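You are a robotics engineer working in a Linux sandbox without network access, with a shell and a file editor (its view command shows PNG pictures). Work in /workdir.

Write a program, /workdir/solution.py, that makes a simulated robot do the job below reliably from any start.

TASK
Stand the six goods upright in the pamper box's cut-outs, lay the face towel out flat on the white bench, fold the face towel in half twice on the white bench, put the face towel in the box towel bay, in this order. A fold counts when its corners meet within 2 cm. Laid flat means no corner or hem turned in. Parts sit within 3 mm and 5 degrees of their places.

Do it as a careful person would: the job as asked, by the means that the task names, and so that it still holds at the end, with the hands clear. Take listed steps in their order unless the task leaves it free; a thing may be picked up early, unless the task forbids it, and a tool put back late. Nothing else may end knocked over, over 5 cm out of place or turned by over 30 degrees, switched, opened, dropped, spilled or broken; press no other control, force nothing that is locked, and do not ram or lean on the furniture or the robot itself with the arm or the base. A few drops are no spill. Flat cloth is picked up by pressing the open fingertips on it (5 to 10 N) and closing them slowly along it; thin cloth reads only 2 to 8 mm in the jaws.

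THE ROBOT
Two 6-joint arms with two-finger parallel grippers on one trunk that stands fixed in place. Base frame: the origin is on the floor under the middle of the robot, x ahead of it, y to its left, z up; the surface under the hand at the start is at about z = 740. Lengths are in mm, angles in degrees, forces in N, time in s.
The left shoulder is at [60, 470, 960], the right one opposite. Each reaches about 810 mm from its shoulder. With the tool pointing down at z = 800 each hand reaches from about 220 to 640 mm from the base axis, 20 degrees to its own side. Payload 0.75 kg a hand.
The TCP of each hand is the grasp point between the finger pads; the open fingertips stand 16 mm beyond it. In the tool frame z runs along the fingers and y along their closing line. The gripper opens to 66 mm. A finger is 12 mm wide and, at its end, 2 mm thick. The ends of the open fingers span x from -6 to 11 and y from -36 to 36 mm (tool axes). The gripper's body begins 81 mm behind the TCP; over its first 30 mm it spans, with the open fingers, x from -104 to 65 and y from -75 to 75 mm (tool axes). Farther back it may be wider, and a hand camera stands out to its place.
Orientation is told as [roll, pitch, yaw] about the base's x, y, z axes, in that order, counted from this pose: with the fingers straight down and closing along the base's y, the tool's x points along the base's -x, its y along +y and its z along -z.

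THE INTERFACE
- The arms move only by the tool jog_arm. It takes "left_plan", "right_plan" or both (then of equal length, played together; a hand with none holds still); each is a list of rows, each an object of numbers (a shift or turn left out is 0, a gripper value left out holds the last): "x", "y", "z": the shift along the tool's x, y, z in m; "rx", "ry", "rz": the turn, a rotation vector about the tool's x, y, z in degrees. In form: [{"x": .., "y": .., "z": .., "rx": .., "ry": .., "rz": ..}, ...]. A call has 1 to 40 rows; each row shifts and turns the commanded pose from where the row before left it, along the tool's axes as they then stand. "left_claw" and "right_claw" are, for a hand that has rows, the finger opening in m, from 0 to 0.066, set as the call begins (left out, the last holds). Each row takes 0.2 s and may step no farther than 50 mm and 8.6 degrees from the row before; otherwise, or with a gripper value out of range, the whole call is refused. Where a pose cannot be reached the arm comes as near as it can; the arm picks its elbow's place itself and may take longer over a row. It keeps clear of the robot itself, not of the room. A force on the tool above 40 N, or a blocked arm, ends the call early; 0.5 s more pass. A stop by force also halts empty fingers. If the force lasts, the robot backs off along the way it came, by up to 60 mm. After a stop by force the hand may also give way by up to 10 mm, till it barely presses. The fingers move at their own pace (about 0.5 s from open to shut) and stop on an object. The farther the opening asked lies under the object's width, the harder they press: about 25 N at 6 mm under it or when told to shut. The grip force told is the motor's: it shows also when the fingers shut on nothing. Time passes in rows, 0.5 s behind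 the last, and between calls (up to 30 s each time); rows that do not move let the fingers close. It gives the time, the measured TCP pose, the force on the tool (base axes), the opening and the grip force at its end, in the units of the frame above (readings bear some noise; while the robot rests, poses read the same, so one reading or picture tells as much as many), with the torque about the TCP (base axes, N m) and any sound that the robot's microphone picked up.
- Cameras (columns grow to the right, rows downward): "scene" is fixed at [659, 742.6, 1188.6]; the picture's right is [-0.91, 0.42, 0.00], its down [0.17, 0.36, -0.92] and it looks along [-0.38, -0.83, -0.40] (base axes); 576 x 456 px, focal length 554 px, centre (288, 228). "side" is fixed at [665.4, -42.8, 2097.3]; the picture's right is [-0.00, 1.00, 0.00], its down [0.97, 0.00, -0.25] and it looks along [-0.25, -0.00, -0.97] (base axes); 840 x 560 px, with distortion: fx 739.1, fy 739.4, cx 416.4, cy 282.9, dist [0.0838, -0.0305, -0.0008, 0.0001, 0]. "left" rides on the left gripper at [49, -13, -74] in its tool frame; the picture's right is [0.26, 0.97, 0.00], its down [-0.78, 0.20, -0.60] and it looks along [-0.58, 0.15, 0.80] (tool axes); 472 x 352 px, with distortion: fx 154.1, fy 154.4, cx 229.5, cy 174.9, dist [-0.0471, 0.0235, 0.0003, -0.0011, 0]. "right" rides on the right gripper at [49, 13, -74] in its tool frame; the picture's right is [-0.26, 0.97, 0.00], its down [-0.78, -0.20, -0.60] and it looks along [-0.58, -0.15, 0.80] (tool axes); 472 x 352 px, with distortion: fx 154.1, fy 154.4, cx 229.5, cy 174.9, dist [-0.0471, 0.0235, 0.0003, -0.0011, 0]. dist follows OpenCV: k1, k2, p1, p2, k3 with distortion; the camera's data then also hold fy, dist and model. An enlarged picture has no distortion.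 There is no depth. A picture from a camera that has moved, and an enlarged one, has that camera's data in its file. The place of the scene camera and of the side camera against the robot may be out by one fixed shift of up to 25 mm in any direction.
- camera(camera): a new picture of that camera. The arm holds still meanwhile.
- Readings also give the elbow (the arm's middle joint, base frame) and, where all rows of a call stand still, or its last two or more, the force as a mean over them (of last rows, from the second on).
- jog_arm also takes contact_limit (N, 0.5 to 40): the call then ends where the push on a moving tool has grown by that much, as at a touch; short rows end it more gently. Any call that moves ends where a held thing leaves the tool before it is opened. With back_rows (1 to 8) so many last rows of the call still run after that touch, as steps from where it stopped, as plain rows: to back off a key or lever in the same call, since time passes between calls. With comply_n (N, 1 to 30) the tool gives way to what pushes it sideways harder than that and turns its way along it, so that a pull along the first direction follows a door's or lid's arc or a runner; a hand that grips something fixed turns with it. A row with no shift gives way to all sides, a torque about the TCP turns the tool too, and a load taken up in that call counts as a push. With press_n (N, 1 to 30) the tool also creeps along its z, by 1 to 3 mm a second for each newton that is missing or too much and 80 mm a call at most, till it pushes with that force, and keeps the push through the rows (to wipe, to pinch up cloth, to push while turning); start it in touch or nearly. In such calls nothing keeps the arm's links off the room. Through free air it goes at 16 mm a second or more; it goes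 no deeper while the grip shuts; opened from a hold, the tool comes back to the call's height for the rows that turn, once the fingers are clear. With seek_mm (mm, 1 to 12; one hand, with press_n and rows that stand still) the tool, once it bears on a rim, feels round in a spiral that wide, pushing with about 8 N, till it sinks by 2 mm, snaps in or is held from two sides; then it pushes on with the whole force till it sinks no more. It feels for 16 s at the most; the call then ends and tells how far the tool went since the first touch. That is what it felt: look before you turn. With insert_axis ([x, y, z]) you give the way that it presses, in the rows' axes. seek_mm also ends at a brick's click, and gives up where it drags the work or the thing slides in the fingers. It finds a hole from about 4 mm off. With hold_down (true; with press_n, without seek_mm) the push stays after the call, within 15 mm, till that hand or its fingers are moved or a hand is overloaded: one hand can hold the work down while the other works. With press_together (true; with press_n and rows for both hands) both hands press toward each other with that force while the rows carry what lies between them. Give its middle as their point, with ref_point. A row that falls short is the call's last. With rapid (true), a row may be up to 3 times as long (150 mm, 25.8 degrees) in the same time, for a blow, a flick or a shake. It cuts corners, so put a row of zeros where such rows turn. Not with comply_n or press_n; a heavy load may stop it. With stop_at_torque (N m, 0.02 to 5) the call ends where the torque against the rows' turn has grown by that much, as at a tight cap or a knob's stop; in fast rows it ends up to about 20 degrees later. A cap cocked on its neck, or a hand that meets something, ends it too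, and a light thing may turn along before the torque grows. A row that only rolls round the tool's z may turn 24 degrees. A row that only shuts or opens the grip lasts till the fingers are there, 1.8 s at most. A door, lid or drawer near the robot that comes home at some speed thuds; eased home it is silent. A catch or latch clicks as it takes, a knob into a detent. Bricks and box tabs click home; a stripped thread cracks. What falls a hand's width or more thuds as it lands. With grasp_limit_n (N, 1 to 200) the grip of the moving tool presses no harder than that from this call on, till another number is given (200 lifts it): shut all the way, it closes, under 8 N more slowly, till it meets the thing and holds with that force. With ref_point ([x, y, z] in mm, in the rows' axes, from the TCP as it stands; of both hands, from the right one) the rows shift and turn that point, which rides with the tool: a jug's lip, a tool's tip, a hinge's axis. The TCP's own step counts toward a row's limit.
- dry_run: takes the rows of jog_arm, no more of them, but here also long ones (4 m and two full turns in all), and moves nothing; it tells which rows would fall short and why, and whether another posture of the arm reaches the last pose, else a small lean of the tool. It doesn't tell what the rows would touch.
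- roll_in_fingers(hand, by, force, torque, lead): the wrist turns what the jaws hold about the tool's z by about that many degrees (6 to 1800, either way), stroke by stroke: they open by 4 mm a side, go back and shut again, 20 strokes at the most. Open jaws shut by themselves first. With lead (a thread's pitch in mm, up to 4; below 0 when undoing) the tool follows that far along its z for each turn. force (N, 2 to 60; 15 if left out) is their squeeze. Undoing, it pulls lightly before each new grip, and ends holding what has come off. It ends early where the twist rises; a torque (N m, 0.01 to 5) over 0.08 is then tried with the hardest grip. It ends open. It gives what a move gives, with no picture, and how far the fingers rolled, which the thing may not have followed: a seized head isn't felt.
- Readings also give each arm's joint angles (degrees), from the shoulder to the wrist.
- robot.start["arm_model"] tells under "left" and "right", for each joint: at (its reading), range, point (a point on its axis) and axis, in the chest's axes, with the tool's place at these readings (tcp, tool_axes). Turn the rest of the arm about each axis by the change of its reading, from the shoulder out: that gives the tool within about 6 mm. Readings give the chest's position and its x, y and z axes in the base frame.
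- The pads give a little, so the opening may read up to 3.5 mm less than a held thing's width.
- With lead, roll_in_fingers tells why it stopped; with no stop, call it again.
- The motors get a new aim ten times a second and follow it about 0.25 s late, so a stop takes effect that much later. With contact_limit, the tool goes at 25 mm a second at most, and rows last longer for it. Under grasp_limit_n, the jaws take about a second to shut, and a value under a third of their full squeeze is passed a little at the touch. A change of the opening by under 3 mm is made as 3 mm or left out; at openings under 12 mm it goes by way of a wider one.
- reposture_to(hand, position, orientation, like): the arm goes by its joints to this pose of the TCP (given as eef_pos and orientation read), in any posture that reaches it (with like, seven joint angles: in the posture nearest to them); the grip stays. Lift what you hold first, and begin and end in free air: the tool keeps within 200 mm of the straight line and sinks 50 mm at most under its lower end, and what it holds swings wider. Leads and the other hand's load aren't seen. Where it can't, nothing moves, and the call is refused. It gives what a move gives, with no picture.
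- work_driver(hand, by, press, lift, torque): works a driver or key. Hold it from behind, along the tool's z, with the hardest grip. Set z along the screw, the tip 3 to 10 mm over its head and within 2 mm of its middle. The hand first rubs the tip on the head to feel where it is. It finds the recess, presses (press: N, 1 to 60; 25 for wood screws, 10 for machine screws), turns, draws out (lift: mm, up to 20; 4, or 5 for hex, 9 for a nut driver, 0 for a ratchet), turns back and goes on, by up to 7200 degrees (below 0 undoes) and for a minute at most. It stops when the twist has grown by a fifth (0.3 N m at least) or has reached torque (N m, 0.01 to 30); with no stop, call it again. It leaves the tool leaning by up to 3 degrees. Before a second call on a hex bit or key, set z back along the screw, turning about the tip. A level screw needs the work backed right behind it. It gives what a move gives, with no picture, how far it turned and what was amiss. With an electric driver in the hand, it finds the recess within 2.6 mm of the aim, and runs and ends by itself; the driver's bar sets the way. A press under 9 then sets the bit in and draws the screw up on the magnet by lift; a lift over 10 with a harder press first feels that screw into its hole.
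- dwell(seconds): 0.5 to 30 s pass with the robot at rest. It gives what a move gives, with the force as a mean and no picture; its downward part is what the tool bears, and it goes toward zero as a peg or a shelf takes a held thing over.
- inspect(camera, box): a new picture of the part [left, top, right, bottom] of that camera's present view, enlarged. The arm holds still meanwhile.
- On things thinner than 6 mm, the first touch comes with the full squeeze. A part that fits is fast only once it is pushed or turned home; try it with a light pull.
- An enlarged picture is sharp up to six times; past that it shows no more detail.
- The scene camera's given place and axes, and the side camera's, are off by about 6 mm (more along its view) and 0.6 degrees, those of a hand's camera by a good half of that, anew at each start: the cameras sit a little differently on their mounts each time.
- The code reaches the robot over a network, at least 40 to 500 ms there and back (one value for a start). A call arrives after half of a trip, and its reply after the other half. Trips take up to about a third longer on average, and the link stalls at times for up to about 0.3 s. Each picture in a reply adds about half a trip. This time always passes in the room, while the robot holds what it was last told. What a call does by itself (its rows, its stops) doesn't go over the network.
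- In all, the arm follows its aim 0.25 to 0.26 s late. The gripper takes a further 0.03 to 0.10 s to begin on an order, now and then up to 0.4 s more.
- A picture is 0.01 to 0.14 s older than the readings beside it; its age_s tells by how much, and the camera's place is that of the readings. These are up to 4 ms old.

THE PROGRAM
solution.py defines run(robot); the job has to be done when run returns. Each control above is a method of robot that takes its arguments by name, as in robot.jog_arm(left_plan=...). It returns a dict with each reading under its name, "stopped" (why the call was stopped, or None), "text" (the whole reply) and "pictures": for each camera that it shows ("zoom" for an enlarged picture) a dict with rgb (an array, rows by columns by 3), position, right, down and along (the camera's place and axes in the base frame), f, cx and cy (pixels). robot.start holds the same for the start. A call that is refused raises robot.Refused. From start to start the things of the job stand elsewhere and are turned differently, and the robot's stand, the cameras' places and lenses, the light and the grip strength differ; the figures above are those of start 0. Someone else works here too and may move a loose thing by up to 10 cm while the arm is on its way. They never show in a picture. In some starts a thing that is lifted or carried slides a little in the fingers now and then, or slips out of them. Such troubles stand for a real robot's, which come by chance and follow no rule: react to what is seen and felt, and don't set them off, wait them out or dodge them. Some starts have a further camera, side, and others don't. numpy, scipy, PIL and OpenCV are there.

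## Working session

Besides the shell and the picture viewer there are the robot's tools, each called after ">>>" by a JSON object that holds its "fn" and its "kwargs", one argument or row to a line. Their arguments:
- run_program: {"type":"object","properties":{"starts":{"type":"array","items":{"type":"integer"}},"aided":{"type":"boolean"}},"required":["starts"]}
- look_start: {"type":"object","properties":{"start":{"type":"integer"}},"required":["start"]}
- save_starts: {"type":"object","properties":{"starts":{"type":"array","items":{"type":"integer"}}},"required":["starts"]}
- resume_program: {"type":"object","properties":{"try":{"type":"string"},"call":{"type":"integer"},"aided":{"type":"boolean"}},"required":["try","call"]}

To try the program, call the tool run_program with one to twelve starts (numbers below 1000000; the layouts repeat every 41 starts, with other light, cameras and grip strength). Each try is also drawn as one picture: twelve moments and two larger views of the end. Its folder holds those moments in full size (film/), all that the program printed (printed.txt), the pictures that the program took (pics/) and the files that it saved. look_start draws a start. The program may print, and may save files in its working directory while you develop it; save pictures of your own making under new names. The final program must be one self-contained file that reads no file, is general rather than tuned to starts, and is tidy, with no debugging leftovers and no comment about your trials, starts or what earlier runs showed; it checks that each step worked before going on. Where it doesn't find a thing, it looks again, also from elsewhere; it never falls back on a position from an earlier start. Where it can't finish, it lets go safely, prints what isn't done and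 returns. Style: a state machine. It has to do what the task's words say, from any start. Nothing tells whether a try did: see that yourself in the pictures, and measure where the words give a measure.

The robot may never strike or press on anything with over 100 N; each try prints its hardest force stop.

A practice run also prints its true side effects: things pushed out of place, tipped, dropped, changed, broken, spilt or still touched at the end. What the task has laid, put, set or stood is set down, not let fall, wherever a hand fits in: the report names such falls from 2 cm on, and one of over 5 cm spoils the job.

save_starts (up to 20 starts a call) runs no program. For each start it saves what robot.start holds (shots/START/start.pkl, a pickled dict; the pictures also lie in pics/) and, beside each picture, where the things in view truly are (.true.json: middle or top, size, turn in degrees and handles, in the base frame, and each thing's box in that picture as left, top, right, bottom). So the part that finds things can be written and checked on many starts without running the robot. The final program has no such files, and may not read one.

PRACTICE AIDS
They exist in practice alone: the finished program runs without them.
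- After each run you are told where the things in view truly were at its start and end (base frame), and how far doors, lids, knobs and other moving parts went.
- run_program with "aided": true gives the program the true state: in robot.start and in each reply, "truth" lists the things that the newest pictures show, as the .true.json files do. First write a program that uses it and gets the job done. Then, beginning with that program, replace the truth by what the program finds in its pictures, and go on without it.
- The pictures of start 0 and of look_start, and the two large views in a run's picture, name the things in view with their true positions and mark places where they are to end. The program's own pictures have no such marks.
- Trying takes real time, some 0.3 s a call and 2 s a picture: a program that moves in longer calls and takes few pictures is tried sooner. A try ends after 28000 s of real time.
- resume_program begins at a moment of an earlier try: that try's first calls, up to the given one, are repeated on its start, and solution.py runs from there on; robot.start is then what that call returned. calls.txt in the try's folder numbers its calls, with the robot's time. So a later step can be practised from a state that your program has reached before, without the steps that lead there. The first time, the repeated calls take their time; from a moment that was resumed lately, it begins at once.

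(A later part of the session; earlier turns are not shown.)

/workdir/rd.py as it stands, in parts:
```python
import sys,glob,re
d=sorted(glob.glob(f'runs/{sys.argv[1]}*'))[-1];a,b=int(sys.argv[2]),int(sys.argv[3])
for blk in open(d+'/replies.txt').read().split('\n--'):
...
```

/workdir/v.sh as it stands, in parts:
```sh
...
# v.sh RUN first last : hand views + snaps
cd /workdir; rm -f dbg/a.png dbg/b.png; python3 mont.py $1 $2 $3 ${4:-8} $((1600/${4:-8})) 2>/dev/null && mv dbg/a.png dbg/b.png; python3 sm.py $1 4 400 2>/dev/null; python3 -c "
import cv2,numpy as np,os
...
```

>>> {"fn": "run_program", "kwargs": {
  "starts": [0,1,2,3,4,5,6,7,8,9,10,11],
  "aided": true
}}

```text
start 0: the program ran to its end; ended at 885 s after 460 calls; force stops 1, the hardest at 46 N; side effects: none; picture: runs/049_start0/film.png
truly, at the start (base frame, mm): pamper box middle [485.0, -47.0, 760.0], turned -107.0 degrees; lip balm middle [310.0, -234.0, 773.0], turned -150.0 degrees; guest soap middle [629.0, -286.0, 764.0], turned -65.0 degrees; salts tube middle [389.0, -354.0, 784.0], turned 130.0 degrees; butter tin middle [278.0, -389.0, 761.0], turned 138.0 degrees; bath oil bottle middle [565.0, -235.0, 781.0], turned -40.0 degrees; beeswax candle middle [472.0, -354.0, 764.0], turned -112.0 degrees; face towel middle [387.0, 321.0, 762.0], its own corners [[456.0, 363.0, 767.0], [410.0, 280.0, 742.0], [455.0, 287.0, 743.0], [296.0, 423.0, 743.0]], 23% lying open; white bench top [540.0, 60.0, 740.0], turned -90.0 degrees; box towel bay top [423.0, -28.0, 744.0], turned -107.0 degrees
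truly, at the end (base frame, mm): pamper box middle [491.0, -54.0, 760.0], turned -109.0 degrees; lip balm middle [574.0, -14.0, 787.0], turned -154.0 degrees; guest soap middle [553.0, -74.0, 778.0], turned 71.0 degrees; salts tube middle [530.0, -137.0, 798.0], turned 147.0 degrees; butter tin middle [632.0, -39.0, 775.0], turned 70.0 degrees; bath oil bottle middle [611.0, -97.0, 795.0], turned -19.0 degrees; beeswax candle middle [591.0, -154.0, 778.0], turned -109.0 degrees; face towel middle [439.0, -45.0, 759.0], its own corners [[348.0, -63.0, 764.0], [357.0, -62.0, 757.0], [359.0, -68.0, 752.0], [354.0, -77.0, 767.0]], 25% lying open; white bench top [540.0, 60.0, 740.0], turned -90.0 degrees; box towel bay top [430.0, -33.0, 744.0], turned -109.0 degrees

start 1: the program ran to its end; ended at 948 s after 423 calls; force stops 1, the hardest at 40 N; side effects: none; picture: runs/049_start1/film.png
truly, at the start (base frame, mm): pamper box middle [496.0, -34.0, 760.0], turned 88.0 degrees; lip balm middle [482.0, -333.0, 773.0], turned -92.0 degrees; guest soap middle [297.0, -451.0, 764.0], turned 34.0 degrees; salts tube middle [363.0, -457.0, 784.0], turned 22.0 degrees; butter tin middle [429.0, -216.0, 761.0], turned -10.0 degrees; bath oil bottle middle [427.0, -366.0, 781.0], turned 134.0 degrees; beeswax candle middle [350.0, -384.0, 764.0], turned -1.0 degrees; face towel middle [343.0, 310.0, 763.0], its own corners [[419.0, 335.0, 749.0], [354.0, 270.0, 742.0], [416.0, 281.0, 743.0], [269.0, 413.0, 743.0]], 22% lying open; white bench top [490.0, 60.0, 740.0], turned -90.0 degrees; box towel bay top [561.0, -36.0, 744.0], turned 88.0 degrees
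truly, at the end (base frame, mm): pamper box middle [488.0, -411.0, 760.0], turned 87.0 degrees; lip balm middle [420.0, -474.0, 787.0], turned -56.0 degrees; guest soap middle [423.0, -410.0, 778.0], turned 87.0 degrees; salts tube middle [427.0, -343.0, 798.0], turned 12.0 degrees; butter tin middle [358.0, -466.0, 775.0], turned -4.0 degrees; bath oil bottle middle [361.0, -404.0, 795.0], turned 177.0 degrees; beeswax candle middle [365.0, -344.0, 778.0], turned -33.0 degrees; face towel middle [356.0, 80.0, 753.0], its own corners [[287.0, -101.0, 749.0], [361.0, 172.0, 757.0], [401.0, 179.0, 743.0], [313.0, 174.0, 767.0]], 37% lying open; white bench top [490.0, 60.0, 740.0], turned -90.0 degrees; box towel bay top [553.0, -415.0, 744.0], turned 87.0 degrees
Not done: the towel shows no corners.

start 2: the program ran to its end; ended at 778 s after 383 calls; force stops 0; side effects: none; picture: runs/049_start2/film.png
truly, at the start (base frame, mm): pamper box middle [475.0, -24.0, 760.0], turned 116.0 degrees; lip balm middle [463.0, -349.0, 773.0], turned -134.0 degrees; guest soap middle [290.0, -363.0, 764.0], turned 94.0 degrees; salts tube middle [488.0, -232.0, 784.0], turned 48.0 degrees; butter tin middle [449.0, -434.0, 761.0], turned -147.0 degrees; bath oil bottle middle [627.0, -454.0, 781.0], turned 71.0 degrees; beeswax candle middle [568.0, -301.0, 764.0], turned -146.0 degrees; face towel middle [445.0, 340.0, 761.0], its own corners [[513.0, 342.0, 775.0], [452.0, 292.0, 743.0], [508.0, 276.0, 743.0], [383.0, 466.0, 743.0]], 25% lying open; white bench top [590.0, 60.0, 740.0], turned -90.0 degrees; box towel bay top [533.0, 4.0, 744.0], turned 116.0 degrees
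truly, at the end (base frame, mm): pamper box middle [474.0, -29.0, 760.0], turned 117.0 degrees; lip balm middle [445.0, -117.0, 787.0], turned -116.0 degrees; guest soap middle [416.0, -59.0, 778.0], turned -63.0 degrees; salts tube middle [386.0, -1.0, 798.0], turned 75.0 degrees; butter tin middle [388.0, -140.0, 775.0], turned -67.0 degrees; bath oil bottle middle [359.0, -85.0, 795.0], turned -153.0 degrees; beeswax candle middle [332.0, -31.0, 778.0], turned -123.0 degrees; face towel middle [525.0, 3.0, 758.0], its own corners [[558.0, 77.0, 774.0], [553.0, 91.0, 749.0], [566.0, 96.0, 757.0], [571.0, 86.0, 765.0]], 27% lying open; white bench top [590.0, 60.0, 740.0], turned -90.0 degrees; box towel bay top [532.0, 1.0, 744.0], turned 117.0 degrees

start 3: the program ran to its end; ended at 801 s after 438 calls; force stops 0; side effects: none; picture: runs/049_start3/film.png
truly, at the start (base frame, mm): pamper box middle [390.0, 47.0, 760.0], turned -87.0 degrees; lip balm middle [518.0, -394.0, 773.0], turned 40.0 degrees; guest soap middle [321.0, -171.0, 764.0], turned -149.0 degrees; salts tube middle [595.0, -292.0, 784.0], turned -28.0 degrees; butter tin middle [328.0, -310.0, 761.0], turned 94.0 degrees; bath oil bottle middle [224.0, -201.0, 781.0], turned -115.0 degrees; beeswax candle middle [440.0, -128.0, 764.0], turned -145.0 degrees; face towel middle [428.0, 300.0, 762.0], its own corners [[498.0, 329.0, 776.0], [443.0, 256.0, 743.0], [501.0, 270.0, 743.0], [349.0, 405.0, 743.0]], 23% lying open; white bench top [540.0, 110.0, 740.0], turned -90.0 degrees; box towel bay top [325.0, 43.0, 744.0], turned -87.0 degrees
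truly, at the end (base frame, mm): pamper box middle [395.0, 39.0, 760.0], turned -89.0 degrees; lip balm middle [458.0, 106.0, 787.0], turned 78.0 degrees; guest soap middle [460.0, 43.0, 778.0], turned -89.0 degrees; salts tube middle [461.0, -24.0, 798.0], turned -5.0 degrees; butter tin middle [520.0, 103.0, 775.0], turned 43.0 degrees; bath oil bottle middle [522.0, 41.0, 795.0], turned -179.0 degrees; beeswax candle middle [524.0, -19.0, 778.0], turned 152.0 degrees; face towel middle [338.0, 22.0, 756.0], its own corners [[283.0, -45.0, 773.0], [260.0, -45.0, 750.0], [261.0, -43.0, 761.0], [257.0, -31.0, 758.0]], 27% lying open; white bench top [540.0, 110.0, 740.0], turned -90.0 degrees; box towel bay top [330.0, 37.0, 744.0], turned -89.0 degrees

start 4: the program ran to its end; ended at 794 s after 385 calls; force stops 0; side effects: none; picture: runs/049_start4/film.png
truly, at the start (base frame, mm): pamper box middle [449.0, -92.0, 760.0], turned -83.0 degrees; lip balm middle [232.0, -186.0, 773.0], turned 138.0 degrees; guest soap middle [407.0, -486.0, 764.0], turned -143.0 degrees; salts tube middle [445.0, -289.0, 784.0], turned 47.0 degrees; butter tin middle [658.0, -370.0, 761.0], turned 170.0 degrees; bath oil bottle middle [322.0, -346.0, 781.0], turned 32.0 degrees; beeswax candle middle [435.0, -405.0, 764.0], turned -100.0 degrees; face towel middle [442.0, 225.0, 764.0], its own corners [[518.0, 259.0, 751.0], [459.0, 185.0, 743.0], [515.0, 202.0, 743.0], [343.0, 317.0, 743.0]], 23% lying open; white bench top [540.0, -40.0, 740.0], turned -90.0 degrees; box towel bay top [385.0, -100.0, 744.0], turned -83.0 degrees
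truly, at the end (base frame, mm): pamper box middle [454.0, -96.0, 760.0], turned -85.0 degrees; lip balm middle [512.0, -25.0, 787.0], turned 120.0 degrees; guest soap middle [519.0, -89.0, 778.0], turned -85.0 degrees; salts tube middle [525.0, -155.0, 798.0], turned 29.0 degrees; butter tin middle [575.0, -25.0, 775.0], turned -170.0 degrees; bath oil bottle middle [580.0, -86.0, 795.0], turned 96.0 degrees; beeswax candle middle [586.0, -146.0, 778.0], turned -85.0 degrees; face towel middle [385.0, -110.0, 756.0], its own corners [[343.0, -173.0, 776.0], [324.0, -194.0, 747.0], [323.0, -196.0, 758.0], [320.0, -173.0, 771.0]], 28% lying open; white bench top [540.0, -40.0, 740.0], turned -90.0 degrees; box towel bay top [389.0, -102.0, 744.0], turned -85.0 degrees

start 5: the program ran to its end; ended at 912 s after 449 calls; force stops 0; side effects: none; picture: runs/049_start5/film.png
truly, at the start (base frame, mm): pamper box middle [464.0, -1.0, 760.0], turned -87.0 degrees; lip balm middle [507.0, -383.0, 773.0], turned 5.0 degrees; guest soap middle [393.0, -423.0, 764.0], turned -166.0 degrees; salts tube middle [324.0, -238.0, 784.0], turned -110.0 degrees; butter tin middle [355.0, -163.0, 761.0], turned -119.0 degrees; bath oil bottle middle [658.0, -205.0, 781.0], turned -142.0 degrees; beeswax candle middle [376.0, -356.0, 764.0], turned -78.0 degrees; face towel middle [394.0, 273.0, 763.0], its own corners [[468.0, 318.0, 752.0], [416.0, 238.0, 743.0], [464.0, 256.0, 743.0], [292.0, 358.0, 743.0]], 22% lying open; white bench top [590.0, 60.0, 740.0], turned -90.0 degrees; box towel bay top [400.0, -4.0, 744.0], turned -87.0 degrees
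truly, at the end (base frame, mm): pamper box middle [471.0, -7.0, 760.0], turned -88.0 degrees; lip balm middle [534.0, 61.0, 787.0], turned 46.0 degrees; guest soap middle [535.0, -3.0, 778.0], turned -88.0 degrees; salts tube middle [537.0, -70.0, 798.0], turned -115.0 degrees; butter tin middle [597.0, 58.0, 775.0], turned 169.0 degrees; bath oil bottle middle [598.0, -4.0, 795.0], turned -88.0 degrees; beeswax candle middle [599.0, -64.0, 778.0], turned -88.0 degrees; face towel middle [418.0, -27.0, 757.0], its own corners [[361.0, -72.0, 776.0], [352.0, -88.0, 747.0], [343.0, -90.0, 754.0], [339.0, -79.0, 757.0]], 26% lying open; white bench top [590.0, 60.0, 740.0], turned -90.0 degrees; box towel bay top [406.0, -9.0, 744.0], turned -88.0 degrees

start 6: the program ran to its end; ended at 749 s after 358 calls; force stops 0; side effects: none; picture: runs/049_start6/film.png
truly, at the start (base frame, mm): pamper box middle [441.0, -31.0, 760.0], turned -90.0 degrees; lip balm middle [420.0, -190.0, 773.0], turned 8.0 degrees; guest soap middle [345.0, -367.0, 764.0], turned 57.0 degrees; salts tube middle [406.0, -265.0, 784.0], turned -62.0 degrees; butter tin middle [236.0, -372.0, 761.0], turned 174.0 degrees; bath oil bottle middle [486.0, -248.0, 781.0], turned 152.0 degrees; beeswax candle middle [263.0, -267.0, 764.0], turned 131.0 degrees; face towel middle [361.0, 272.0, 761.0], its own corners [[429.0, 290.0, 766.0], [386.0, 216.0, 743.0], [445.0, 251.0, 743.0], [260.0, 374.0, 743.0]], 26% lying open; white bench top [490.0, 60.0, 740.0], turned -90.0 degrees; box towel bay top [376.0, -31.0, 744.0], turned -90.0 degrees
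truly, at the end (base frame, mm): pamper box middle [444.0, -37.0, 760.0], turned -91.0 degrees; lip balm middle [510.0, 27.0, 787.0], turned 0.0 degrees; guest soap middle [509.0, -37.0, 778.0], turned 89.0 degrees; salts tube middle [507.0, -103.0, 798.0], turned -49.0 degrees; butter tin middle [572.0, 20.0, 775.0], turned 97.0 degrees; bath oil bottle middle [571.0, -41.0, 795.0], turned -91.0 degrees; beeswax candle middle [570.0, -102.0, 778.0], turned 29.0 degrees; face towel middle [377.0, -51.0, 756.0], its own corners [[321.0, -113.0, 774.0], [306.0, -120.0, 747.0], [300.0, -119.0, 758.0], [302.0, -113.0, 763.0]], 26% lying open; white bench top [490.0, 60.0, 740.0], turned -90.0 degrees; box towel bay top [379.0, -36.0, 744.0], turned -91.0 degrees

start 7: the program ran to its end; ended at 1215 s after 508 calls; force stops 1, the hardest at 43 N; side effects: none; picture: runs/049_start7/film.png
truly, at the start (base frame, mm): pamper box middle [524.0, 26.0, 760.0], turned -91.0 degrees; lip balm middle [449.0, -230.0, 773.0], turned 69.0 degrees; guest soap middle [475.0, -296.0, 764.0], turned -141.0 degrees; salts tube middle [398.0, -296.0, 784.0], turned 38.0 degrees; butter tin middle [282.0, -311.0, 761.0], turned 24.0 degrees; bath oil bottle middle [555.0, -184.0, 781.0], turned -11.0 degrees; beeswax candle middle [319.0, -181.0, 764.0], turned -158.0 degrees; face towel middle [475.0, 332.0, 764.0], its own corners [[551.0, 366.0, 753.0], [494.0, 291.0, 743.0], [550.0, 309.0, 743.0], [378.0, 425.0, 743.0]], 23% lying open; white bench top [590.0, 60.0, 740.0], turned -90.0 degrees; box towel bay top [459.0, 27.0, 744.0], turned -91.0 degrees
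truly, at the end (base frame, mm): pamper box middle [530.0, 16.0, 760.0], turned -93.0 degrees; lip balm middle [599.0, 78.0, 787.0], turned 151.0 degrees; guest soap middle [596.0, 15.0, 778.0], turned -93.0 degrees; salts tube middle [591.0, -52.0, 798.0], turned 42.0 degrees; butter tin middle [661.0, 69.0, 775.0], turned -40.0 degrees; bath oil bottle middle [656.0, 7.0, 795.0], turned 87.0 degrees; beeswax candle middle [653.0, -53.0, 778.0], turned 147.0 degrees; face towel middle [463.0, 12.0, 758.0], its own corners [[383.0, -40.0, 762.0], [384.0, -41.0, 750.0], [392.0, -45.0, 747.0], [398.0, -56.0, 768.0]], 26% lying open; white bench top [590.0, 60.0, 740.0], turned -90.0 degrees; box towel bay top [465.0, 20.0, 744.0], turned -93.0 degrees

start 8: the program ran to its end; ended at 779 s after 397 calls; force stops 0; side effects: none; picture: runs/049_start8/film.png
truly, at the start (base frame, mm): pamper box middle [474.0, -78.0, 760.0], turned -82.0 degrees; lip balm middle [486.0, -422.0, 773.0], turned 49.0 degrees; guest soap middle [663.0, -289.0, 764.0], turned 147.0 degrees; salts tube middle [286.0, -436.0, 784.0], turned -45.0 degrees; butter tin middle [377.0, -262.0, 761.0], turned -143.0 degrees; bath oil bottle middle [475.0, -325.0, 781.0], turned -140.0 degrees; beeswax candle middle [560.0, -409.0, 764.0], turned 61.0 degrees; face towel middle [373.0, 201.0, 763.0], its own corners [[449.0, 217.0, 749.0], [386.0, 157.0, 742.0], [443.0, 166.0, 743.0], [289.0, 297.0, 743.0]], 22% lying open; white bench top [540.0, 10.0, 740.0], turned -90.0 degrees; box towel bay top [410.0, -87.0, 744.0], turned -82.0 degrees
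truly, at the end (base frame, mm): pamper box middle [479.0, -84.0, 760.0], turned -83.0 degrees; lip balm middle [535.0, -10.0, 787.0], turned 110.0 degrees; guest soap middle [543.0, -73.0, 778.0], turned -83.0 degrees; salts tube middle [551.0, -141.0, 798.0], turned -31.0 degrees; butter tin middle [598.0, -7.0, 775.0], turned -38.0 degrees; bath oil bottle middle [605.0, -69.0, 795.0], turned -172.0 degrees; beeswax candle middle [613.0, -128.0, 778.0], turned 98.0 degrees; face towel middle [417.0, -85.0, 760.0], its own corners [[373.0, -156.0, 762.0], [483.0, -64.0, 747.0], [357.0, -173.0, 747.0], [367.0, -178.0, 747.0]], 27% lying open; white bench top [540.0, 10.0, 740.0], turned -90.0 degrees; box towel bay top [414.0, -93.0, 744.0], turned -83.0 degrees

start 9: the program ran to its end; ended at 941 s after 457 calls; force stops 1, the hardest at 47 N; side effects: none; picture: runs/049_start9/film.png
truly, at the start (base frame, mm): pamper box middle [568.0, -77.0, 760.0], turned -74.0 degrees; lip balm middle [492.0, -343.0, 773.0], turned -58.0 degrees; guest soap middle [402.0, -371.0, 764.0], turned 42.0 degrees; salts tube middle [516.0, -260.0, 784.0], turned 59.0 degrees; butter tin middle [659.0, -438.0, 761.0], turned 35.0 degrees; bath oil bottle middle [622.0, -323.0, 781.0], turned 35.0 degrees; beeswax candle middle [319.0, -296.0, 764.0], turned 80.0 degrees; face towel middle [428.0, 235.0, 763.0], its own corners [[501.0, 323.0, 745.0], [441.0, 194.0, 743.0], [500.0, 219.0, 743.0], [337.0, 327.0, 743.0]], 23% lying open; white bench top [590.0, 10.0, 740.0], turned -90.0 degrees; box towel bay top [505.0, -95.0, 744.0], turned -74.0 degrees
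truly, at the end (base frame, mm): pamper box middle [572.0, -84.0, 760.0], turned -75.0 degrees; lip balm middle [618.0, -3.0, 787.0], turned -14.0 degrees; guest soap middle [634.0, -64.0, 778.0], turned 105.0 degrees; salts tube middle [651.0, -130.0, 798.0], turned 59.0 degrees; butter tin middle [679.0, 8.0, 775.0], turned 71.0 degrees; bath oil bottle middle [695.0, -52.0, 795.0], turned 15.0 degrees; beeswax candle middle [711.0, -110.0, 778.0], turned 165.0 degrees; face towel middle [517.0, -109.0, 758.0], its own corners [[455.0, -180.0, 773.0], [459.0, -183.0, 756.0], [459.0, -189.0, 747.0], [479.0, -179.0, 768.0]], 26% lying open; white bench top [590.0, 10.0, 740.0], turned -90.0 degrees; box towel bay top [510.0, -101.0, 744.0], turned -75.0 degrees

start 10: the program ran to its end; ended at 647 s after 334 calls; force stops 0; side effects: none; picture: runs/049_start10/film.png
truly, at the start (base frame, mm): pamper box middle [480.0, 20.0, 760.0], turned 82.0 degrees; lip balm middle [229.0, -290.0, 773.0], turned -151.0 degrees; guest soap middle [294.0, -252.0, 764.0], turned 32.0 degrees; salts tube middle [583.0, -337.0, 784.0], turned -112.0 degrees; butter tin middle [478.0, -181.0, 761.0], turned -3.0 degrees; bath oil bottle middle [584.0, -167.0, 781.0], turned 57.0 degrees; beeswax candle middle [403.0, -284.0, 764.0], turned -17.0 degrees; face towel middle [334.0, 350.0, 763.0], its own corners [[415.0, 362.0, 768.0], [341.0, 301.0, 743.0], [400.0, 303.0, 743.0], [265.0, 464.0, 743.0]], 24% lying open; white bench top [490.0, 110.0, 740.0], turned -90.0 degrees; box towel bay top [545.0, 11.0, 744.0], turned 82.0 degrees
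truly, at the end (base frame, mm): pamper box middle [483.0, 12.0, 760.0], turned 83.0 degrees; lip balm middle [410.0, -44.0, 787.0], turned -143.0 degrees; guest soap middle [418.0, 19.0, 778.0], turned 83.0 degrees; salts tube middle [427.0, 85.0, 798.0], turned -60.0 degrees; butter tin middle [350.0, -31.0, 775.0], turned 13.0 degrees; bath oil bottle middle [357.0, 30.0, 795.0], turned 82.0 degrees; beeswax candle middle [366.0, 90.0, 778.0], turned 22.0 degrees; face towel middle [563.0, 5.0, 756.0], its own corners [[604.0, -67.0, 775.0], [629.0, -76.0, 747.0], [623.0, -85.0, 757.0], [600.0, -80.0, 762.0]], 28% lying open; white bench top [490.0, 110.0, 740.0], turned -90.0 degrees; box towel bay top [548.0, 4.0, 744.0], turned 83.0 degrees

start 11: the program ran to its end; ended at 818 s after 411 calls; force stops 0; side effects: none; picture: runs/049_start11/film.png
truly, at the start (base frame, mm): pamper box middle [461.0, -1.0, 760.0], turned -115.0 degrees; lip balm middle [501.0, -191.0, 773.0], turned 89.0 degrees; guest soap middle [488.0, -342.0, 764.0], turned 23.0 degrees; salts tube middle [240.0, -264.0, 784.0], turned 108.0 degrees; butter tin middle [316.0, -214.0, 761.0], turned 158.0 degrees; bath oil bottle middle [524.0, -251.0, 781.0], turned -112.0 degrees; beeswax candle middle [358.0, -344.0, 764.0], turned -79.0 degrees; face towel middle [377.0, 277.0, 762.0], its own corners [[477.0, 307.0, 744.0], [385.0, 235.0, 743.0], [436.0, 207.0, 743.0], [289.0, 387.0, 745.0]], 24% lying open; white bench top [540.0, 110.0, 740.0], turned -90.0 degrees; box towel bay top [402.0, 27.0, 744.0], turned -115.0 degrees
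truly, at the end (base frame, mm): pamper box middle [467.0, -11.0, 760.0], turned -118.0 degrees; lip balm middle [555.0, 18.0, 787.0], turned 47.0 degrees; guest soap middle [526.0, -39.0, 778.0], turned 63.0 degrees; salts tube middle [495.0, -98.0, 798.0], turned 102.0 degrees; butter tin middle [608.0, -16.0, 775.0], turned -148.0 degrees; bath oil bottle middle [580.0, -70.0, 795.0], turned -118.0 degrees; beeswax candle middle [552.0, -124.0, 778.0], turned -118.0 degrees; face towel middle [423.0, 20.0, 768.0], its own corners [[377.0, 77.0, 765.0], [374.0, 68.0, 747.0], [375.0, 71.0, 753.0], [382.0, 89.0, 755.0]], 18% lying open; white bench top [540.0, 110.0, 740.0], turned -90.0 degrees; box towel bay top [410.0, 19.0, 744.0], turned -118.0 degrees
```

```bash
cd /workdir; python3 sum.py 49 60
```

```text
049_start0 882s c sv sb sb ++++++ cg P@180 i t i t i t S (0.86) i t i t S (0.98) i b i b F1@343  [-6.03 -0.79] [-4.34 -9.86] i h i h F2@385 {12.1} i q !!406<stopped in row 4 (left hand): the force on the> i q i q ST@435 {15.1} R
049_start1 948s c sv ++++++ cg P@157 i t i t S !!204<stopped in row 1 (left hand): the force on the> i t S (0.76) i t i t S !!278<stopped in row 32 (right hand): the held thing> i t !!295<the towel shows no corners> i t i t S (0.37) i t !!359<the towel shows no corners> i t !!375<the towel shows no corners> i t !!391<the towel shows no corners> i t !!407<the towel shows no corners> i t !!423<the towel shows no corners>
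049_start10 643s c sv + sb +++++ cg P@166 i t i t S (0.99) i b F1@230  [-2.08 0.82] [1.35 -3.9] i h i h F2@271 {12.4} i q i q ST@309 {29.2} R
049_start11 814s c sv sb ++++++ cg P@167 i t i t S (0.93) i t S (0.93) i t i b i b F1@305  [-9.81 3.12] [-6.85 -6.48] i h i h F2@347 {15.3} i q i q ST@384 {21.8} R
049_start2 774s c sv ++++++ cg P@158 i t i t S (0.9) i t i b i b F1@278  [-8.67 -3.13] [-0.36 -5.09] i h i h F2@320 {20.6} i q i q ST@358 {20.6} R
049_start3 796s c sv + sb + sb ++++ cg P@176 i t i t i t i t S (0.97) i b i b i b F1@336  [2.68 6.69] [-13.13 -0.72] i h i h F2@377 {28.4} i q i q ST@414 {29.1} R
049_start4 790s c sv sb ++++++ cg P@166 i t i t S (0.89) i t i b i b F1@283  [0.55 5.07] [-9.78 -2.88] i h i h F2@324 {19.4} i q i q ST@361 {31.4} R
049_start5 907s c sv sb sd sb !!70<the fingers missed the box's wall> sv sb ++++++ cg P@205 i t i t i t S (0.89) i t i b i b F1@345  [-3.75 5.56] [8.36 -10.0] i h i h F2@388 {25.2} i q i q ST@425 {26.2} R
049_start6 744s c sv sb +++++ !!135<stopped in row 6 (right hand): the held thing > sv ++ cg P@185 i t i t S (1.0) i b F1@254  [-2.08 0.82] [-9.33 -7.87] i h i h F2@295 {21.6} i q i q ST@333 {20.9} R
049_start7 1210s c sv sb ++++++ cg P@178 i t i t S (0.61) i t i t S (0.85) i t i t S (0.78) i t S (0.97) i b i b F1@394  [-8.53 -4.02] [-0.07 -9.06] i h i h F2@435 {20.6} i q !!456<stopped in row 3 (left hand): the force on the> i q i q ST@484 {21.9} R
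049_start8 775s c sv sb ++++++ cg P@167 i t i t S (0.99) i b i b i b F1@294  [-65.5 8.84] [-39.95 -1.94] i h i h F2@336 {27.8} i q i q ST@373 {BAD} R
049_start9 936s c sv sb sb ++++++ cg P@175 i t i t S (0.74) i t i t i t S (0.97) i b i b F1@341  [0.3 6.99] [-6.86 3.3] i h i h F2@384 {24.7} i q !!405<stopped in row 4 (left hand): the force on the> i q i q ST@433 {22.1} R
```

```bash
cd /workdir; for d in runs/049_*; do echo "## $d"; grep -E " (before fold2|fold2|before stow|stowed) " $d/log.txt | sed -E 's/\| T.*top [0-9.]+//; s/\.0//g' | cut -c10-200; grep -A12 "== fold_again" $d/log.txt | grep -E " (bite|over|corner right|pinched) " | sed -E 's/open.*//' | cut -c10-200; done
```

```text
## runs/049_start0
 before fold2 ERR(right,left) [-7 0.17] [-5.22 -8.87]
 fold2  SPREAD 12.1 2:[0 0] 1:[1 -7] 0:[6 -7] 3:[-5 -2] z [ 3.  8. 13. 24.]
 before stow SPREAD 11.7 2:[0 0] 1:[3 6] 0:[-1 9] 3:[3 -2] z [ 3.  8. 13. 24.]
 stowed  SPREAD 15.1 2:[0 0] 1:[0 7] 0:[-9 9] 3:[-9 -5] z [12. 17. 24. 27.]
 pinched [[10.0 24.6]] | T [[460 443 767] [472 158 751] [478 159 743] [460 456 743]] 
 bite [12.85 64.91]
 corner right 1 [479.41 155.99 740.0] [-1.5 17.2 0.0]
 over [-32.53 65.61 30.48] | T [[469 156 771] [472 158 750] [478 159 743] [471 187 792]] 
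## runs/049_start1
## runs/049_start10
 before fold2 ERR(right,left) [-2.1 0.77] [1.32 -2.87]
 fold2  SPREAD 12.4 1:[0 0] 3:[8 -9] 2:[0 -1] 0:[-4 -8] z [ 3. 14. 15. 24.]
 before stow SPREAD 12.8 1:[0 0] 3:[-0 12] 2:[1 0] 0:[8 2] z [ 3. 14. 15. 24.]
 stowed  SPREAD 29.2 1:[0 0] 2:[-3 9] 3:[14 26] 0:[23 14] z [ 7. 17. 22. 36.]
 pinched [[6.0 33.0]] | T [[475 442 760] [462 149 743] [461 149 757] [477 435 774]] 
 bite [10.45 67.22]
 corner right 1 [460.55 147.55 740.0] [0.29 21.88 0.0]
 over [-34.11 67.95 33.76] | T [[444 171 800] [462 148 743] [460 149 757] [440 146 781]] 
## runs/049_start11
 before fold2 ERR(right,left) [-8.78 3.44] [-7.12 -5.41]
 fold2  SPREAD 15.3 1:[0 0] 2:[-3 -7] 3:[6 -11] 0:[-8 -6] z [ 3.  9. 12. 23.]
 before stow SPREAD 15.7 1:[0 0] 2:[6 3] 3:[2 12] 0:[9 -2] z [ 3.  9. 13. 23.]
 stowed  SPREAD 21.8 1:[0 0] 2:[-3 2] 3:[-18 13] 0:[-8 6] z [ 7. 13. 15. 25.]
 pinched [[8.2 33.4]] | T [[502 439 743] [458 146 744] [450 151 755] [493 431 772]] 
 bite [10.02 63.97]
 corner right 1 [451.71 141.71 740.0] [2.66 20.54 0.0]
 over [-34.78 66.93 29.33] | T [[458 183 788] [458 146 743] [450 151 755] [443 156 780]] 
## runs/049_start2
 before fold2 ERR(right,left) [-9.63 -3.35] [0.68 -4.95]
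 fold2  SPREAD 20.6 1:[0 0] 2:[3 -9] 3:[4 -13] 0:[-14 -15] z [ 4. 13. 17. 28.]
 before stow SPREAD 20.2 1:[0 0] 2:[3 9] 3:[5 12] 0:[20 3] z [ 4. 13. 18. 28.]
 stowed  SPREAD 20.6 1:[0 0] 2:[-9 9] 3:[-2 18] 0:[12 9] z [ 9. 17. 25. 34.]
 pinched [[5.5 22.9]] | T [[468 439 762] [458 154 744] [449 152 754] [465 412 783]] 
 bite [13.49 67.44]
 corner right 1 [458.91 146.57 740.0] [1.69 24.65 0.0]
 over [-33.54 67.93 31.15] | T [[445 194 787] [458 154 744] [449 152 754] [437 153 762]] 
## runs/049_start3
 before fold2 ERR(right,left) [1.71 6.49] [-13.13 -0.7]
 fold2  SPREAD 28.4 1:[0 0] 2:[-7 4] 3:[0 -6] 0:[-25 7] z [ 3. 10. 10. 22.]
 before stow SPREAD 28.5 1:[0 0] 2:[2 -7] 3:[4 5] 0:[14 -22] z [ 3. 10. 10. 22.]
 stowed  SPREAD 29.1 1:[0 0] 3:[5 12] 2:[3 -1] 0:[16 -15] z [22. 30. 32. 44.]
 pinched [[11.5 25.6]] | T [[516 423 743] [451 133 743] [455 140 755] [500 419 770]] 
 bite [11.65 67.9]
 corner right 1 [448.3 133.31 740.0] [2.93 9.95 0.0]
 over [-33.04 68.13 31.48] | T [[462 157 765] [451 133 743] [455 140 755] [440 140 771]] 
## runs/049_start4
 before fold2 ERR(right,left) [0.45 4.1] [-10.63 -3.46]
 fold2  SPREAD 19.4 1:[0 0] 2:[-4 1] 3:[2 -9] 0:[-17 -7] z [ 3.  8. 14. 25.]
 before stow SPREAD 19.8 1:[0 0] 2:[3 -5] 3:[4 7] 0:[18 -6] z [ 3.  8. 14. 24.]
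 stowed  SPREAD 31.4 1:[0 0] 2:[-2 -0] 3:[14 16] 0:[29 -2] z [ 7. 18. 32. 37.]
 pinched [[4.2 33.6]] | T [[481 436 745] [448 142 743] [449 146 749] [470 398 781]] 
 bite [8.37 61.75]
 corner right 1 [457.81 142.1 740.0] [3.04 19.37 0.0]
 over [-34.32 64.51 32.5] | T [[443 173 782] [448 142 743] [450 146 749] [426 144 758]] 
## runs/049_start5
 before fold2 ERR(right,left) [-5 5.2] [8.48 -7.62]
 fold2  SPREAD 25.2 1:[0 0] 2:[-4 -4] 3:[3 -7] 0:[-18 -17] z [ 3.  9. 11. 23.]
 before stow SPREAD 24.4 1:[0 0] 2:[6 -1] 3:[1 7] 0:[24 -0] z [ 3.  9. 12. 23.]
 stowed  SPREAD 26.2 1:[0 0] 2:[-7 6] 3:[-2 16] 0:[19 4] z [ 7. 14. 17. 35.]
 pinched [[9.8 32.3]] | T [[483 420 751] [451 143 743] [447 149 751] [495 430 765]] 
 bite [12.32 66.77]
 corner right 1 [452.61 140.49 740.0] [0.69 12.75 0.0]
 over [-31.45 64.13 32.5] | T [[434 165 764] [451 143 743] [447 149 750] [439 141 758]] 
## runs/049_start6
 before fold2 ERR(right,left) [-27 0.84] [-10.4 -7.86]
 fold2  SPREAD 21.6 1:[0 0] 2:[-1 -0] 3:[2 -8] 0:[-20 -5] z [ 3. 11. 15. 24.]
 before stow SPREAD 20.5 1:[0 0] 2:[1 -0] 3:[3 6] 0:[17 -10] z [ 3. 11. 15. 24.]
 stowed  SPREAD 20.9 1:[0 0] 2:[-2 5] 3:[2 8] 0:[16 -5] z [ 7. 18. 23. 34.]
 pinched [[9.8 33.0]] | T [[468 447 743] [460 151 743] [458 153 756] [466 439 768]] 
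 bite [11.08 67.29]
 corner right 1 [462.42 144.92 740.0] [-0.97 16.08 0.0]
 over [-35.03 65.58 31.1] | T [[457 175 771] [460 151 743] [459 152 755] [447 157 771]] 
## runs/049_start7
 before fold2 ERR(right,left) [-8.51 -48] [-0.89 -7.95]
 fold2  SPREAD 20.6 2:[0 0] 1:[4 -9] 0:[3 -13] 3:[-12 1] z [ 3.  7. 18. 23.]
 before stow SPREAD 20 2:[0 0] 1:[2 9] 0:[6 11] 3:[7 -9] z [ 3.  7. 17. 22.]
 stowed  SPREAD 21.9 2:[0 0] 1:[-4 9] 0:[-4 10] 3:[-4 -12] z [ 7. 10. 22. 28.]
 pinched [[8.4 12.6]] | T [[455 448 766] [487 161 748] [495 166 743] [450 459 743]] 
 bite [9.79 64.67]
 corner right 1 [489.61 163.79 740.0] [-3.1 22.59 0.0]
 over [-35.6 67.41 32.1] | T [[482 163 762] [487 161 747] [495 166 743] [473 199 801]] 
## runs/049_start8
 before fold2 ERR(right,left) [-66.35 129] [-8.51 -5.79]
 fold2  SPREAD 27.8 1:[0 0] 2:[-4 16] 3:[-2 23] 0:[-17 -1] z [ 3.  6. 11. 26.]
 before stow SPREAD 27.7 1:[0 0] 2:[-9 -14] 3:[-16 -17] 0:[11 -11] z [ 3.  6. 11. 25.]
 stowed  ERR(right,left) [-139.54 31.29] [-0.28 10.81]
 pinched [[4.9 26.3]] | T [[466 437 752] [447 147 743] [381 165 755] [484 432 771]] 
 bite [8.86 67.3]
 corner right 1 [463.97 140.17 740.0] [11.09 12.87 0.0]
 over [-34.08 67.17 32.38] | T [[448 185 788] [447 148 743] [464 150 750] [469 156 780]] 
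## runs/049_start9
 before fold2 ERR(right,left) [-0.87 72] [-6.94 3.13]
 fold2  SPREAD 24.7 2:[0 0] 1:[-7 -1] 0:[3 -7] 3:[-20 2] z [ 3.  8. 19. 21.]
 before stow SPREAD 26.4 2:[0 0] 1:[6 -5] 0:[3 8] 3:[14 -16] z [ 3.  8. 19. 21.]
 stowed  SPREAD 22.1 2:[0 0] 1:[5 4] 3:[18 -10] 0:[6 8] z [ 7. 16. 29. 33.]
 pinched [[11.0 30.2]] | T [[457 450 747] [474 158 749] [475 151 743] [466 448 743]] 
 bite [9.47 66.53]
 corner right 1 [477.77 148.85 740.0] [-2.92 10.77 0.0]
 over [-35.02 66.37 29.63] | T [[469 168 785] [474 158 749] [475 151 743] [476 173 771]] 
```

```bash
cd /workdir; cat > snaps.py <<'P'
import sys,glob,cv2,numpy as np
# snaps.py RUNPREFIX tag [size] : one snap per run
sz=int(sys.argv[3]) if len(sys.argv)>3 else 400
ims=[]
for d in sorted(glob.glob(f'runs/{sys.argv[1]}*')):
    for tag in sys.argv[2].split(','):
        for f in sorted(glob.glob(f'{d}/s*_{tag}.jpg'))[-int(sys.argv[4]) if len(sys.argv)>4 else -1:]:
            im=cv2.imread(f);k=sz/max(im.shape[1],im.shape[0]*4/3);im=cv2.resize(im,None,fx=k,fy=k,interpolation=cv2.INTER_AREA)
            c=np.zeros((sz*3//4+1,sz+1,3),np.uint8);c[:im.shape[0],:im.shape[1]]=im
            cv2.putText(c,d[5:].replace('_start',' s')+' '+tag,(3,16),0,.55,(0,0,255),2);ims.append(c)
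n=1604//(sz+1)
while len(ims)%n: ims.append(ims[0]*0)
cv2.imwrite('dbg/a.png',np.vstack([np.hstack(ims[i:i+n]) for i in range(0,len(ims),n)]))
P
python3 snaps.py 049 fold2
```

```text
(no output)
```

View /workdir/dbg/a.png

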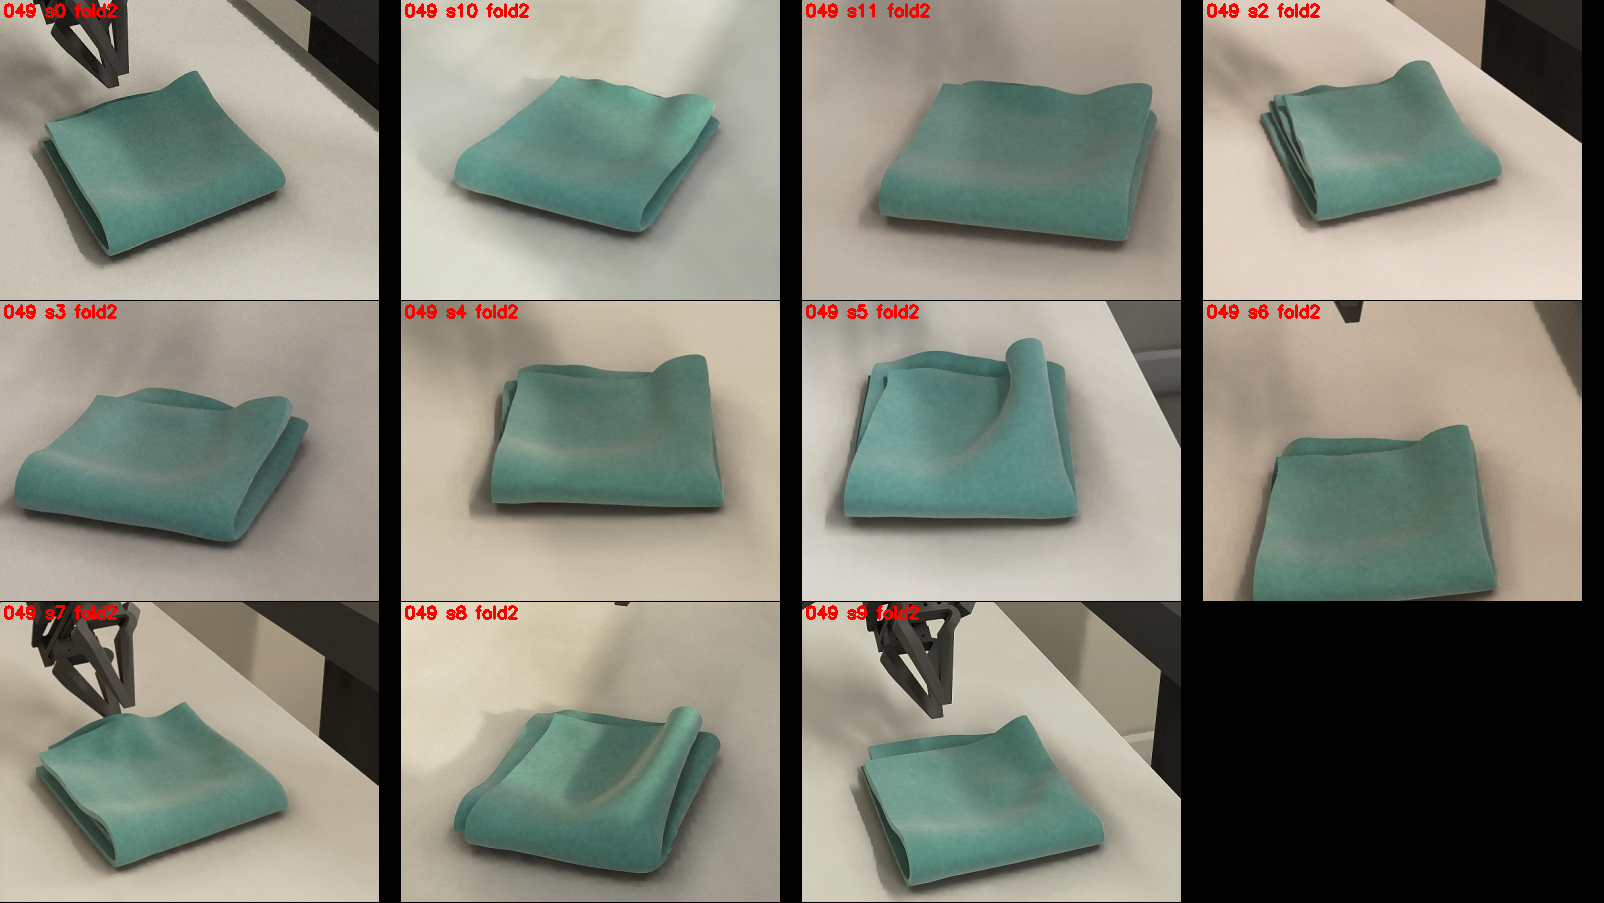

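```bash
cd /workdir; for d in runs/049_*; do echo "## $d"; grep -A12 "== fold_once" $d/log.txt | grep -E " (bite|over|corner|pinched|fold1) " | sed -E 's/open.*top [0-9.]+//; s/ 740.0\]/]/; s/([0-9])\.[0-9]+/\1/g; s/corner (left|right) //; s/ 0\]$/]/' | cut -c10-200 | tr '\n' ';' | sed 's/; pinched/\n pinched/; s/; over/\n over/; s/; fold1/\n fold1/'; echo; done; python3 snaps.py 049 fold1
```

```text
## runs/049_start0
 3 [265 152] [-5 0]; 0 [272 -137] [-1 2]
 pinched [[3 24] [3 25]] | T [[273 139 742] [279 -121 762] [547 -138 743] [541 159 743]] ; bite [9 -13] [9 14]; 2 [542 157] [-15 -1]; 1 [547 -138] [-20 1]
 over [-33 -16 17] [-32 16 17] | T [[510 138 758] [509 -129 777] [546 -138 743] [538 160 743]] 
 fold1 | T [[535 150 757] [540 -139 751] [546 -138 743] [539 160 743]]  ERR(right,left) [-6 -0] [-4 -9];
## runs/049_start1

## runs/049_start10
 3 [304 163] [-3 1]; 0 [283 -128] [-0 -3]
 pinched [[3 33] [3 32]] | T [[585 137 743] [557 -158 743] [290 -119 742] [314 150 752]] ; bite [11 -11] [9 8]; 2 [589 139] [-13 1]; 1 [558 -156] [-18 1]
 over [-32 -13 18] [-30 13 19] | T [[584 138 743] [555 -160 744] [531 -140 759] [554 131 767]] 
 fold1 | T [[584 138 743] [556 -159 743] [554 -158 757] [585 134 752]]  ERR(right,left) [-2 0] [1 -3];
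## runs/049_start11
 3 [309 187] [1 0]; 0 [256 -97] [-7 -1]
 pinched [[4 11] [3 32]] | T [[587 143 743] [534 -150 743] [275 -88 743] [320 178 743]] ; bite [8 -14] [9 11]; 2 [587 140] [-18 1]; 1 [529 -152] [-18 -3]
 over [-34 -18 19] [-35 13 19] | T [[583 145 743] [534 -150 743] [506 -131 760] [551 133 756]] 
 fold1 | T [[583 145 743] [535 -149 744] [526 -144 755] [575 140 764]]  ERR(right,left) [-9 3] [-6 -6];
## runs/049_start2
 3 [298 188] [-3 2]; 0 [259 -99] [-3 -0]
 pinched [[3 21] [3 22]] | T [[571 159 743] [534 -134 743] [268 -89 743] [306 182 756]] ; bite [8 -12] [8 11]; 2 [575 153] [-18 3]; 1 [536 -138] [-19 4]
 over [-32 -13 18] [-32 11 18] | T [[569 160 743] [536 -135 743] [506 -119 758] [534 158 769]] 
 fold1 | T [[569 160 743] [537 -134 744] [528 -136 755] [568 155 749]]  ERR(right,left) [-8 -3] [-0 -5];
## runs/049_start3
 3 [315 178] [-5 -1]; 0 [261 -104] [-0 -5]
 pinched [[3 25] [4 8]] | T [[597 132 743] [536 -159 743] [275 -94 742] [332 168 743]] ; bite [8 -10] [10 12]; 2 [595 134] [-15 0]; 1 [533 -155] [-17 -1]
 over [-32 -16 19] [-31 13 22] | T [[599 131 743] [536 -159 744] [509 -137 763] [565 124 759]] 
 fold1 | T [[599 131 743] [536 -159 743] [540 -153 754] [586 133 764]]  ERR(right,left) [2 6] [-13 -0];
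## runs/049_start4
 3 [287 176] [-1 -2]; 0 [257 -110] [-2 0]
 pinched [[3 32] [2 32]] | T [[556 150 743] [521 -145 743] [255 -101 742] [286 165 743]] ; bite [8 -12] [9 10]; 2 [571 151] [-10 -1]; 1 [528 -140] [-27 0]
 over [-31 -13 17] [-31 13 17] | T [[561 149 743] [518 -145 744] [490 -125 756] [528 138 757]] 
 fold1 | T [[561 149 743] [518 -145 743] [519 -140 749] [551 147 765]]  ERR(right,left) [0 5] [-9 -2];
## runs/049_start5
 3 [336 185] [-0 3]; 0 [300 -105] [-2 0]
 pinched [[3 33] [3 33]] | T [[609 159 743] [573 -137 744] [303 -91 743] [341 173 745]] ; bite [8 -14] [7 11]; 2 [613 157] [-16 6]; 1 [575 -137] [-16 3]
 over [-34 -18 15] [-35 15 17] | T [[613 158 743] [565 -138 744] [538 -114 759] [571 145 758]] 
 fold1 | T [[612 158 743] [565 -137 743] [562 -131 751] [619 147 759]]  ERR(right,left) [-3 5] [8 -10];
## runs/049_start6
 3 [289 161] [-1 1]; 0 [274 -133] [1 -10]
 pinched [[3 32] [3 32]] | T [[567 154 743] [550 -143 743] [281 -118 742] [298 152 743]] ; bite [10 -13] [8 12]; 2 [571 148] [-15 2]; 1 [549 -146] [-11 0]
 over [-32 -18 17] [-32 12 18] | T [[566 154 743] [549 -143 743] [519 -125 759] [534 138 758]] 
 fold1 | T [[566 153 743] [545 -144 743] [543 -143 756] [556 146 765]]  ERR(right,left) [-2 0] [-9 -7];
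## runs/049_start7
 3 [257 144] [-6 2]; 0 [286 -141] [-4 3]
 pinched [[2 33] [2 33]] | T [[272 136 754] [303 -135 763] [566 -124 743] [538 173 743]] ; bite [8 -10] [8 12]; 2 [531 172] [-15 -1]; 1 [568 -122] [-12 -1]
 over [-32 -12 18] [-32 15 17] | T [[499 162 768] [531 -126 773] [572 -124 743] [535 172 743]] 
 fold1 | T [[535 164 749] [564 -129 748] [572 -124 743] [534 173 743]]  ERR(right,left) [-8 -4] [-0 -9];
## runs/049_start8
 3 [286 174] [-0 -0]; 0 [271 -119] [1 -1]
 pinched [[3 25] [3 26]] | T [[562 158 743] [541 -138 743] [276 -106 742] [292 163 752]] ; bite [7 -11] [9 11]; 2 [564 157] [-15 2]; 1 [542 -139] [-22 -4]
 over [-35 -16 18] [-34 16 19] | T [[562 158 743] [541 -138 744] [508 -116 760] [526 144 768]] 
 fold1 | T [[562 158 743] [541 -136 743] [476 -124 755] [522 158 776]]  ERR(right,left) [-65 8] [-39 -1];
## runs/049_start9
 3 [301 163] [-6 0]; 0 [308 -124] [-8 5]
 pinched [[2 33] [3 33]] | T [[308 152 758] [319 -119 756] [584 -123 743] [576 174 743]] ; bite [7 -11] [9 10]; 2 [577 175] [-14 3]; 1 [585 -122] [-19 -0]
 over [-31 -13 18] [-31 15 19] | T [[540 165 774] [546 -117 770] [583 -124 743] [577 173 743]] 
 fold1 | T [[571 176 748] [583 -117 749] [583 -124 743] [578 173 743]]  ERR(right,left) [0 6] [-6 3];
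```

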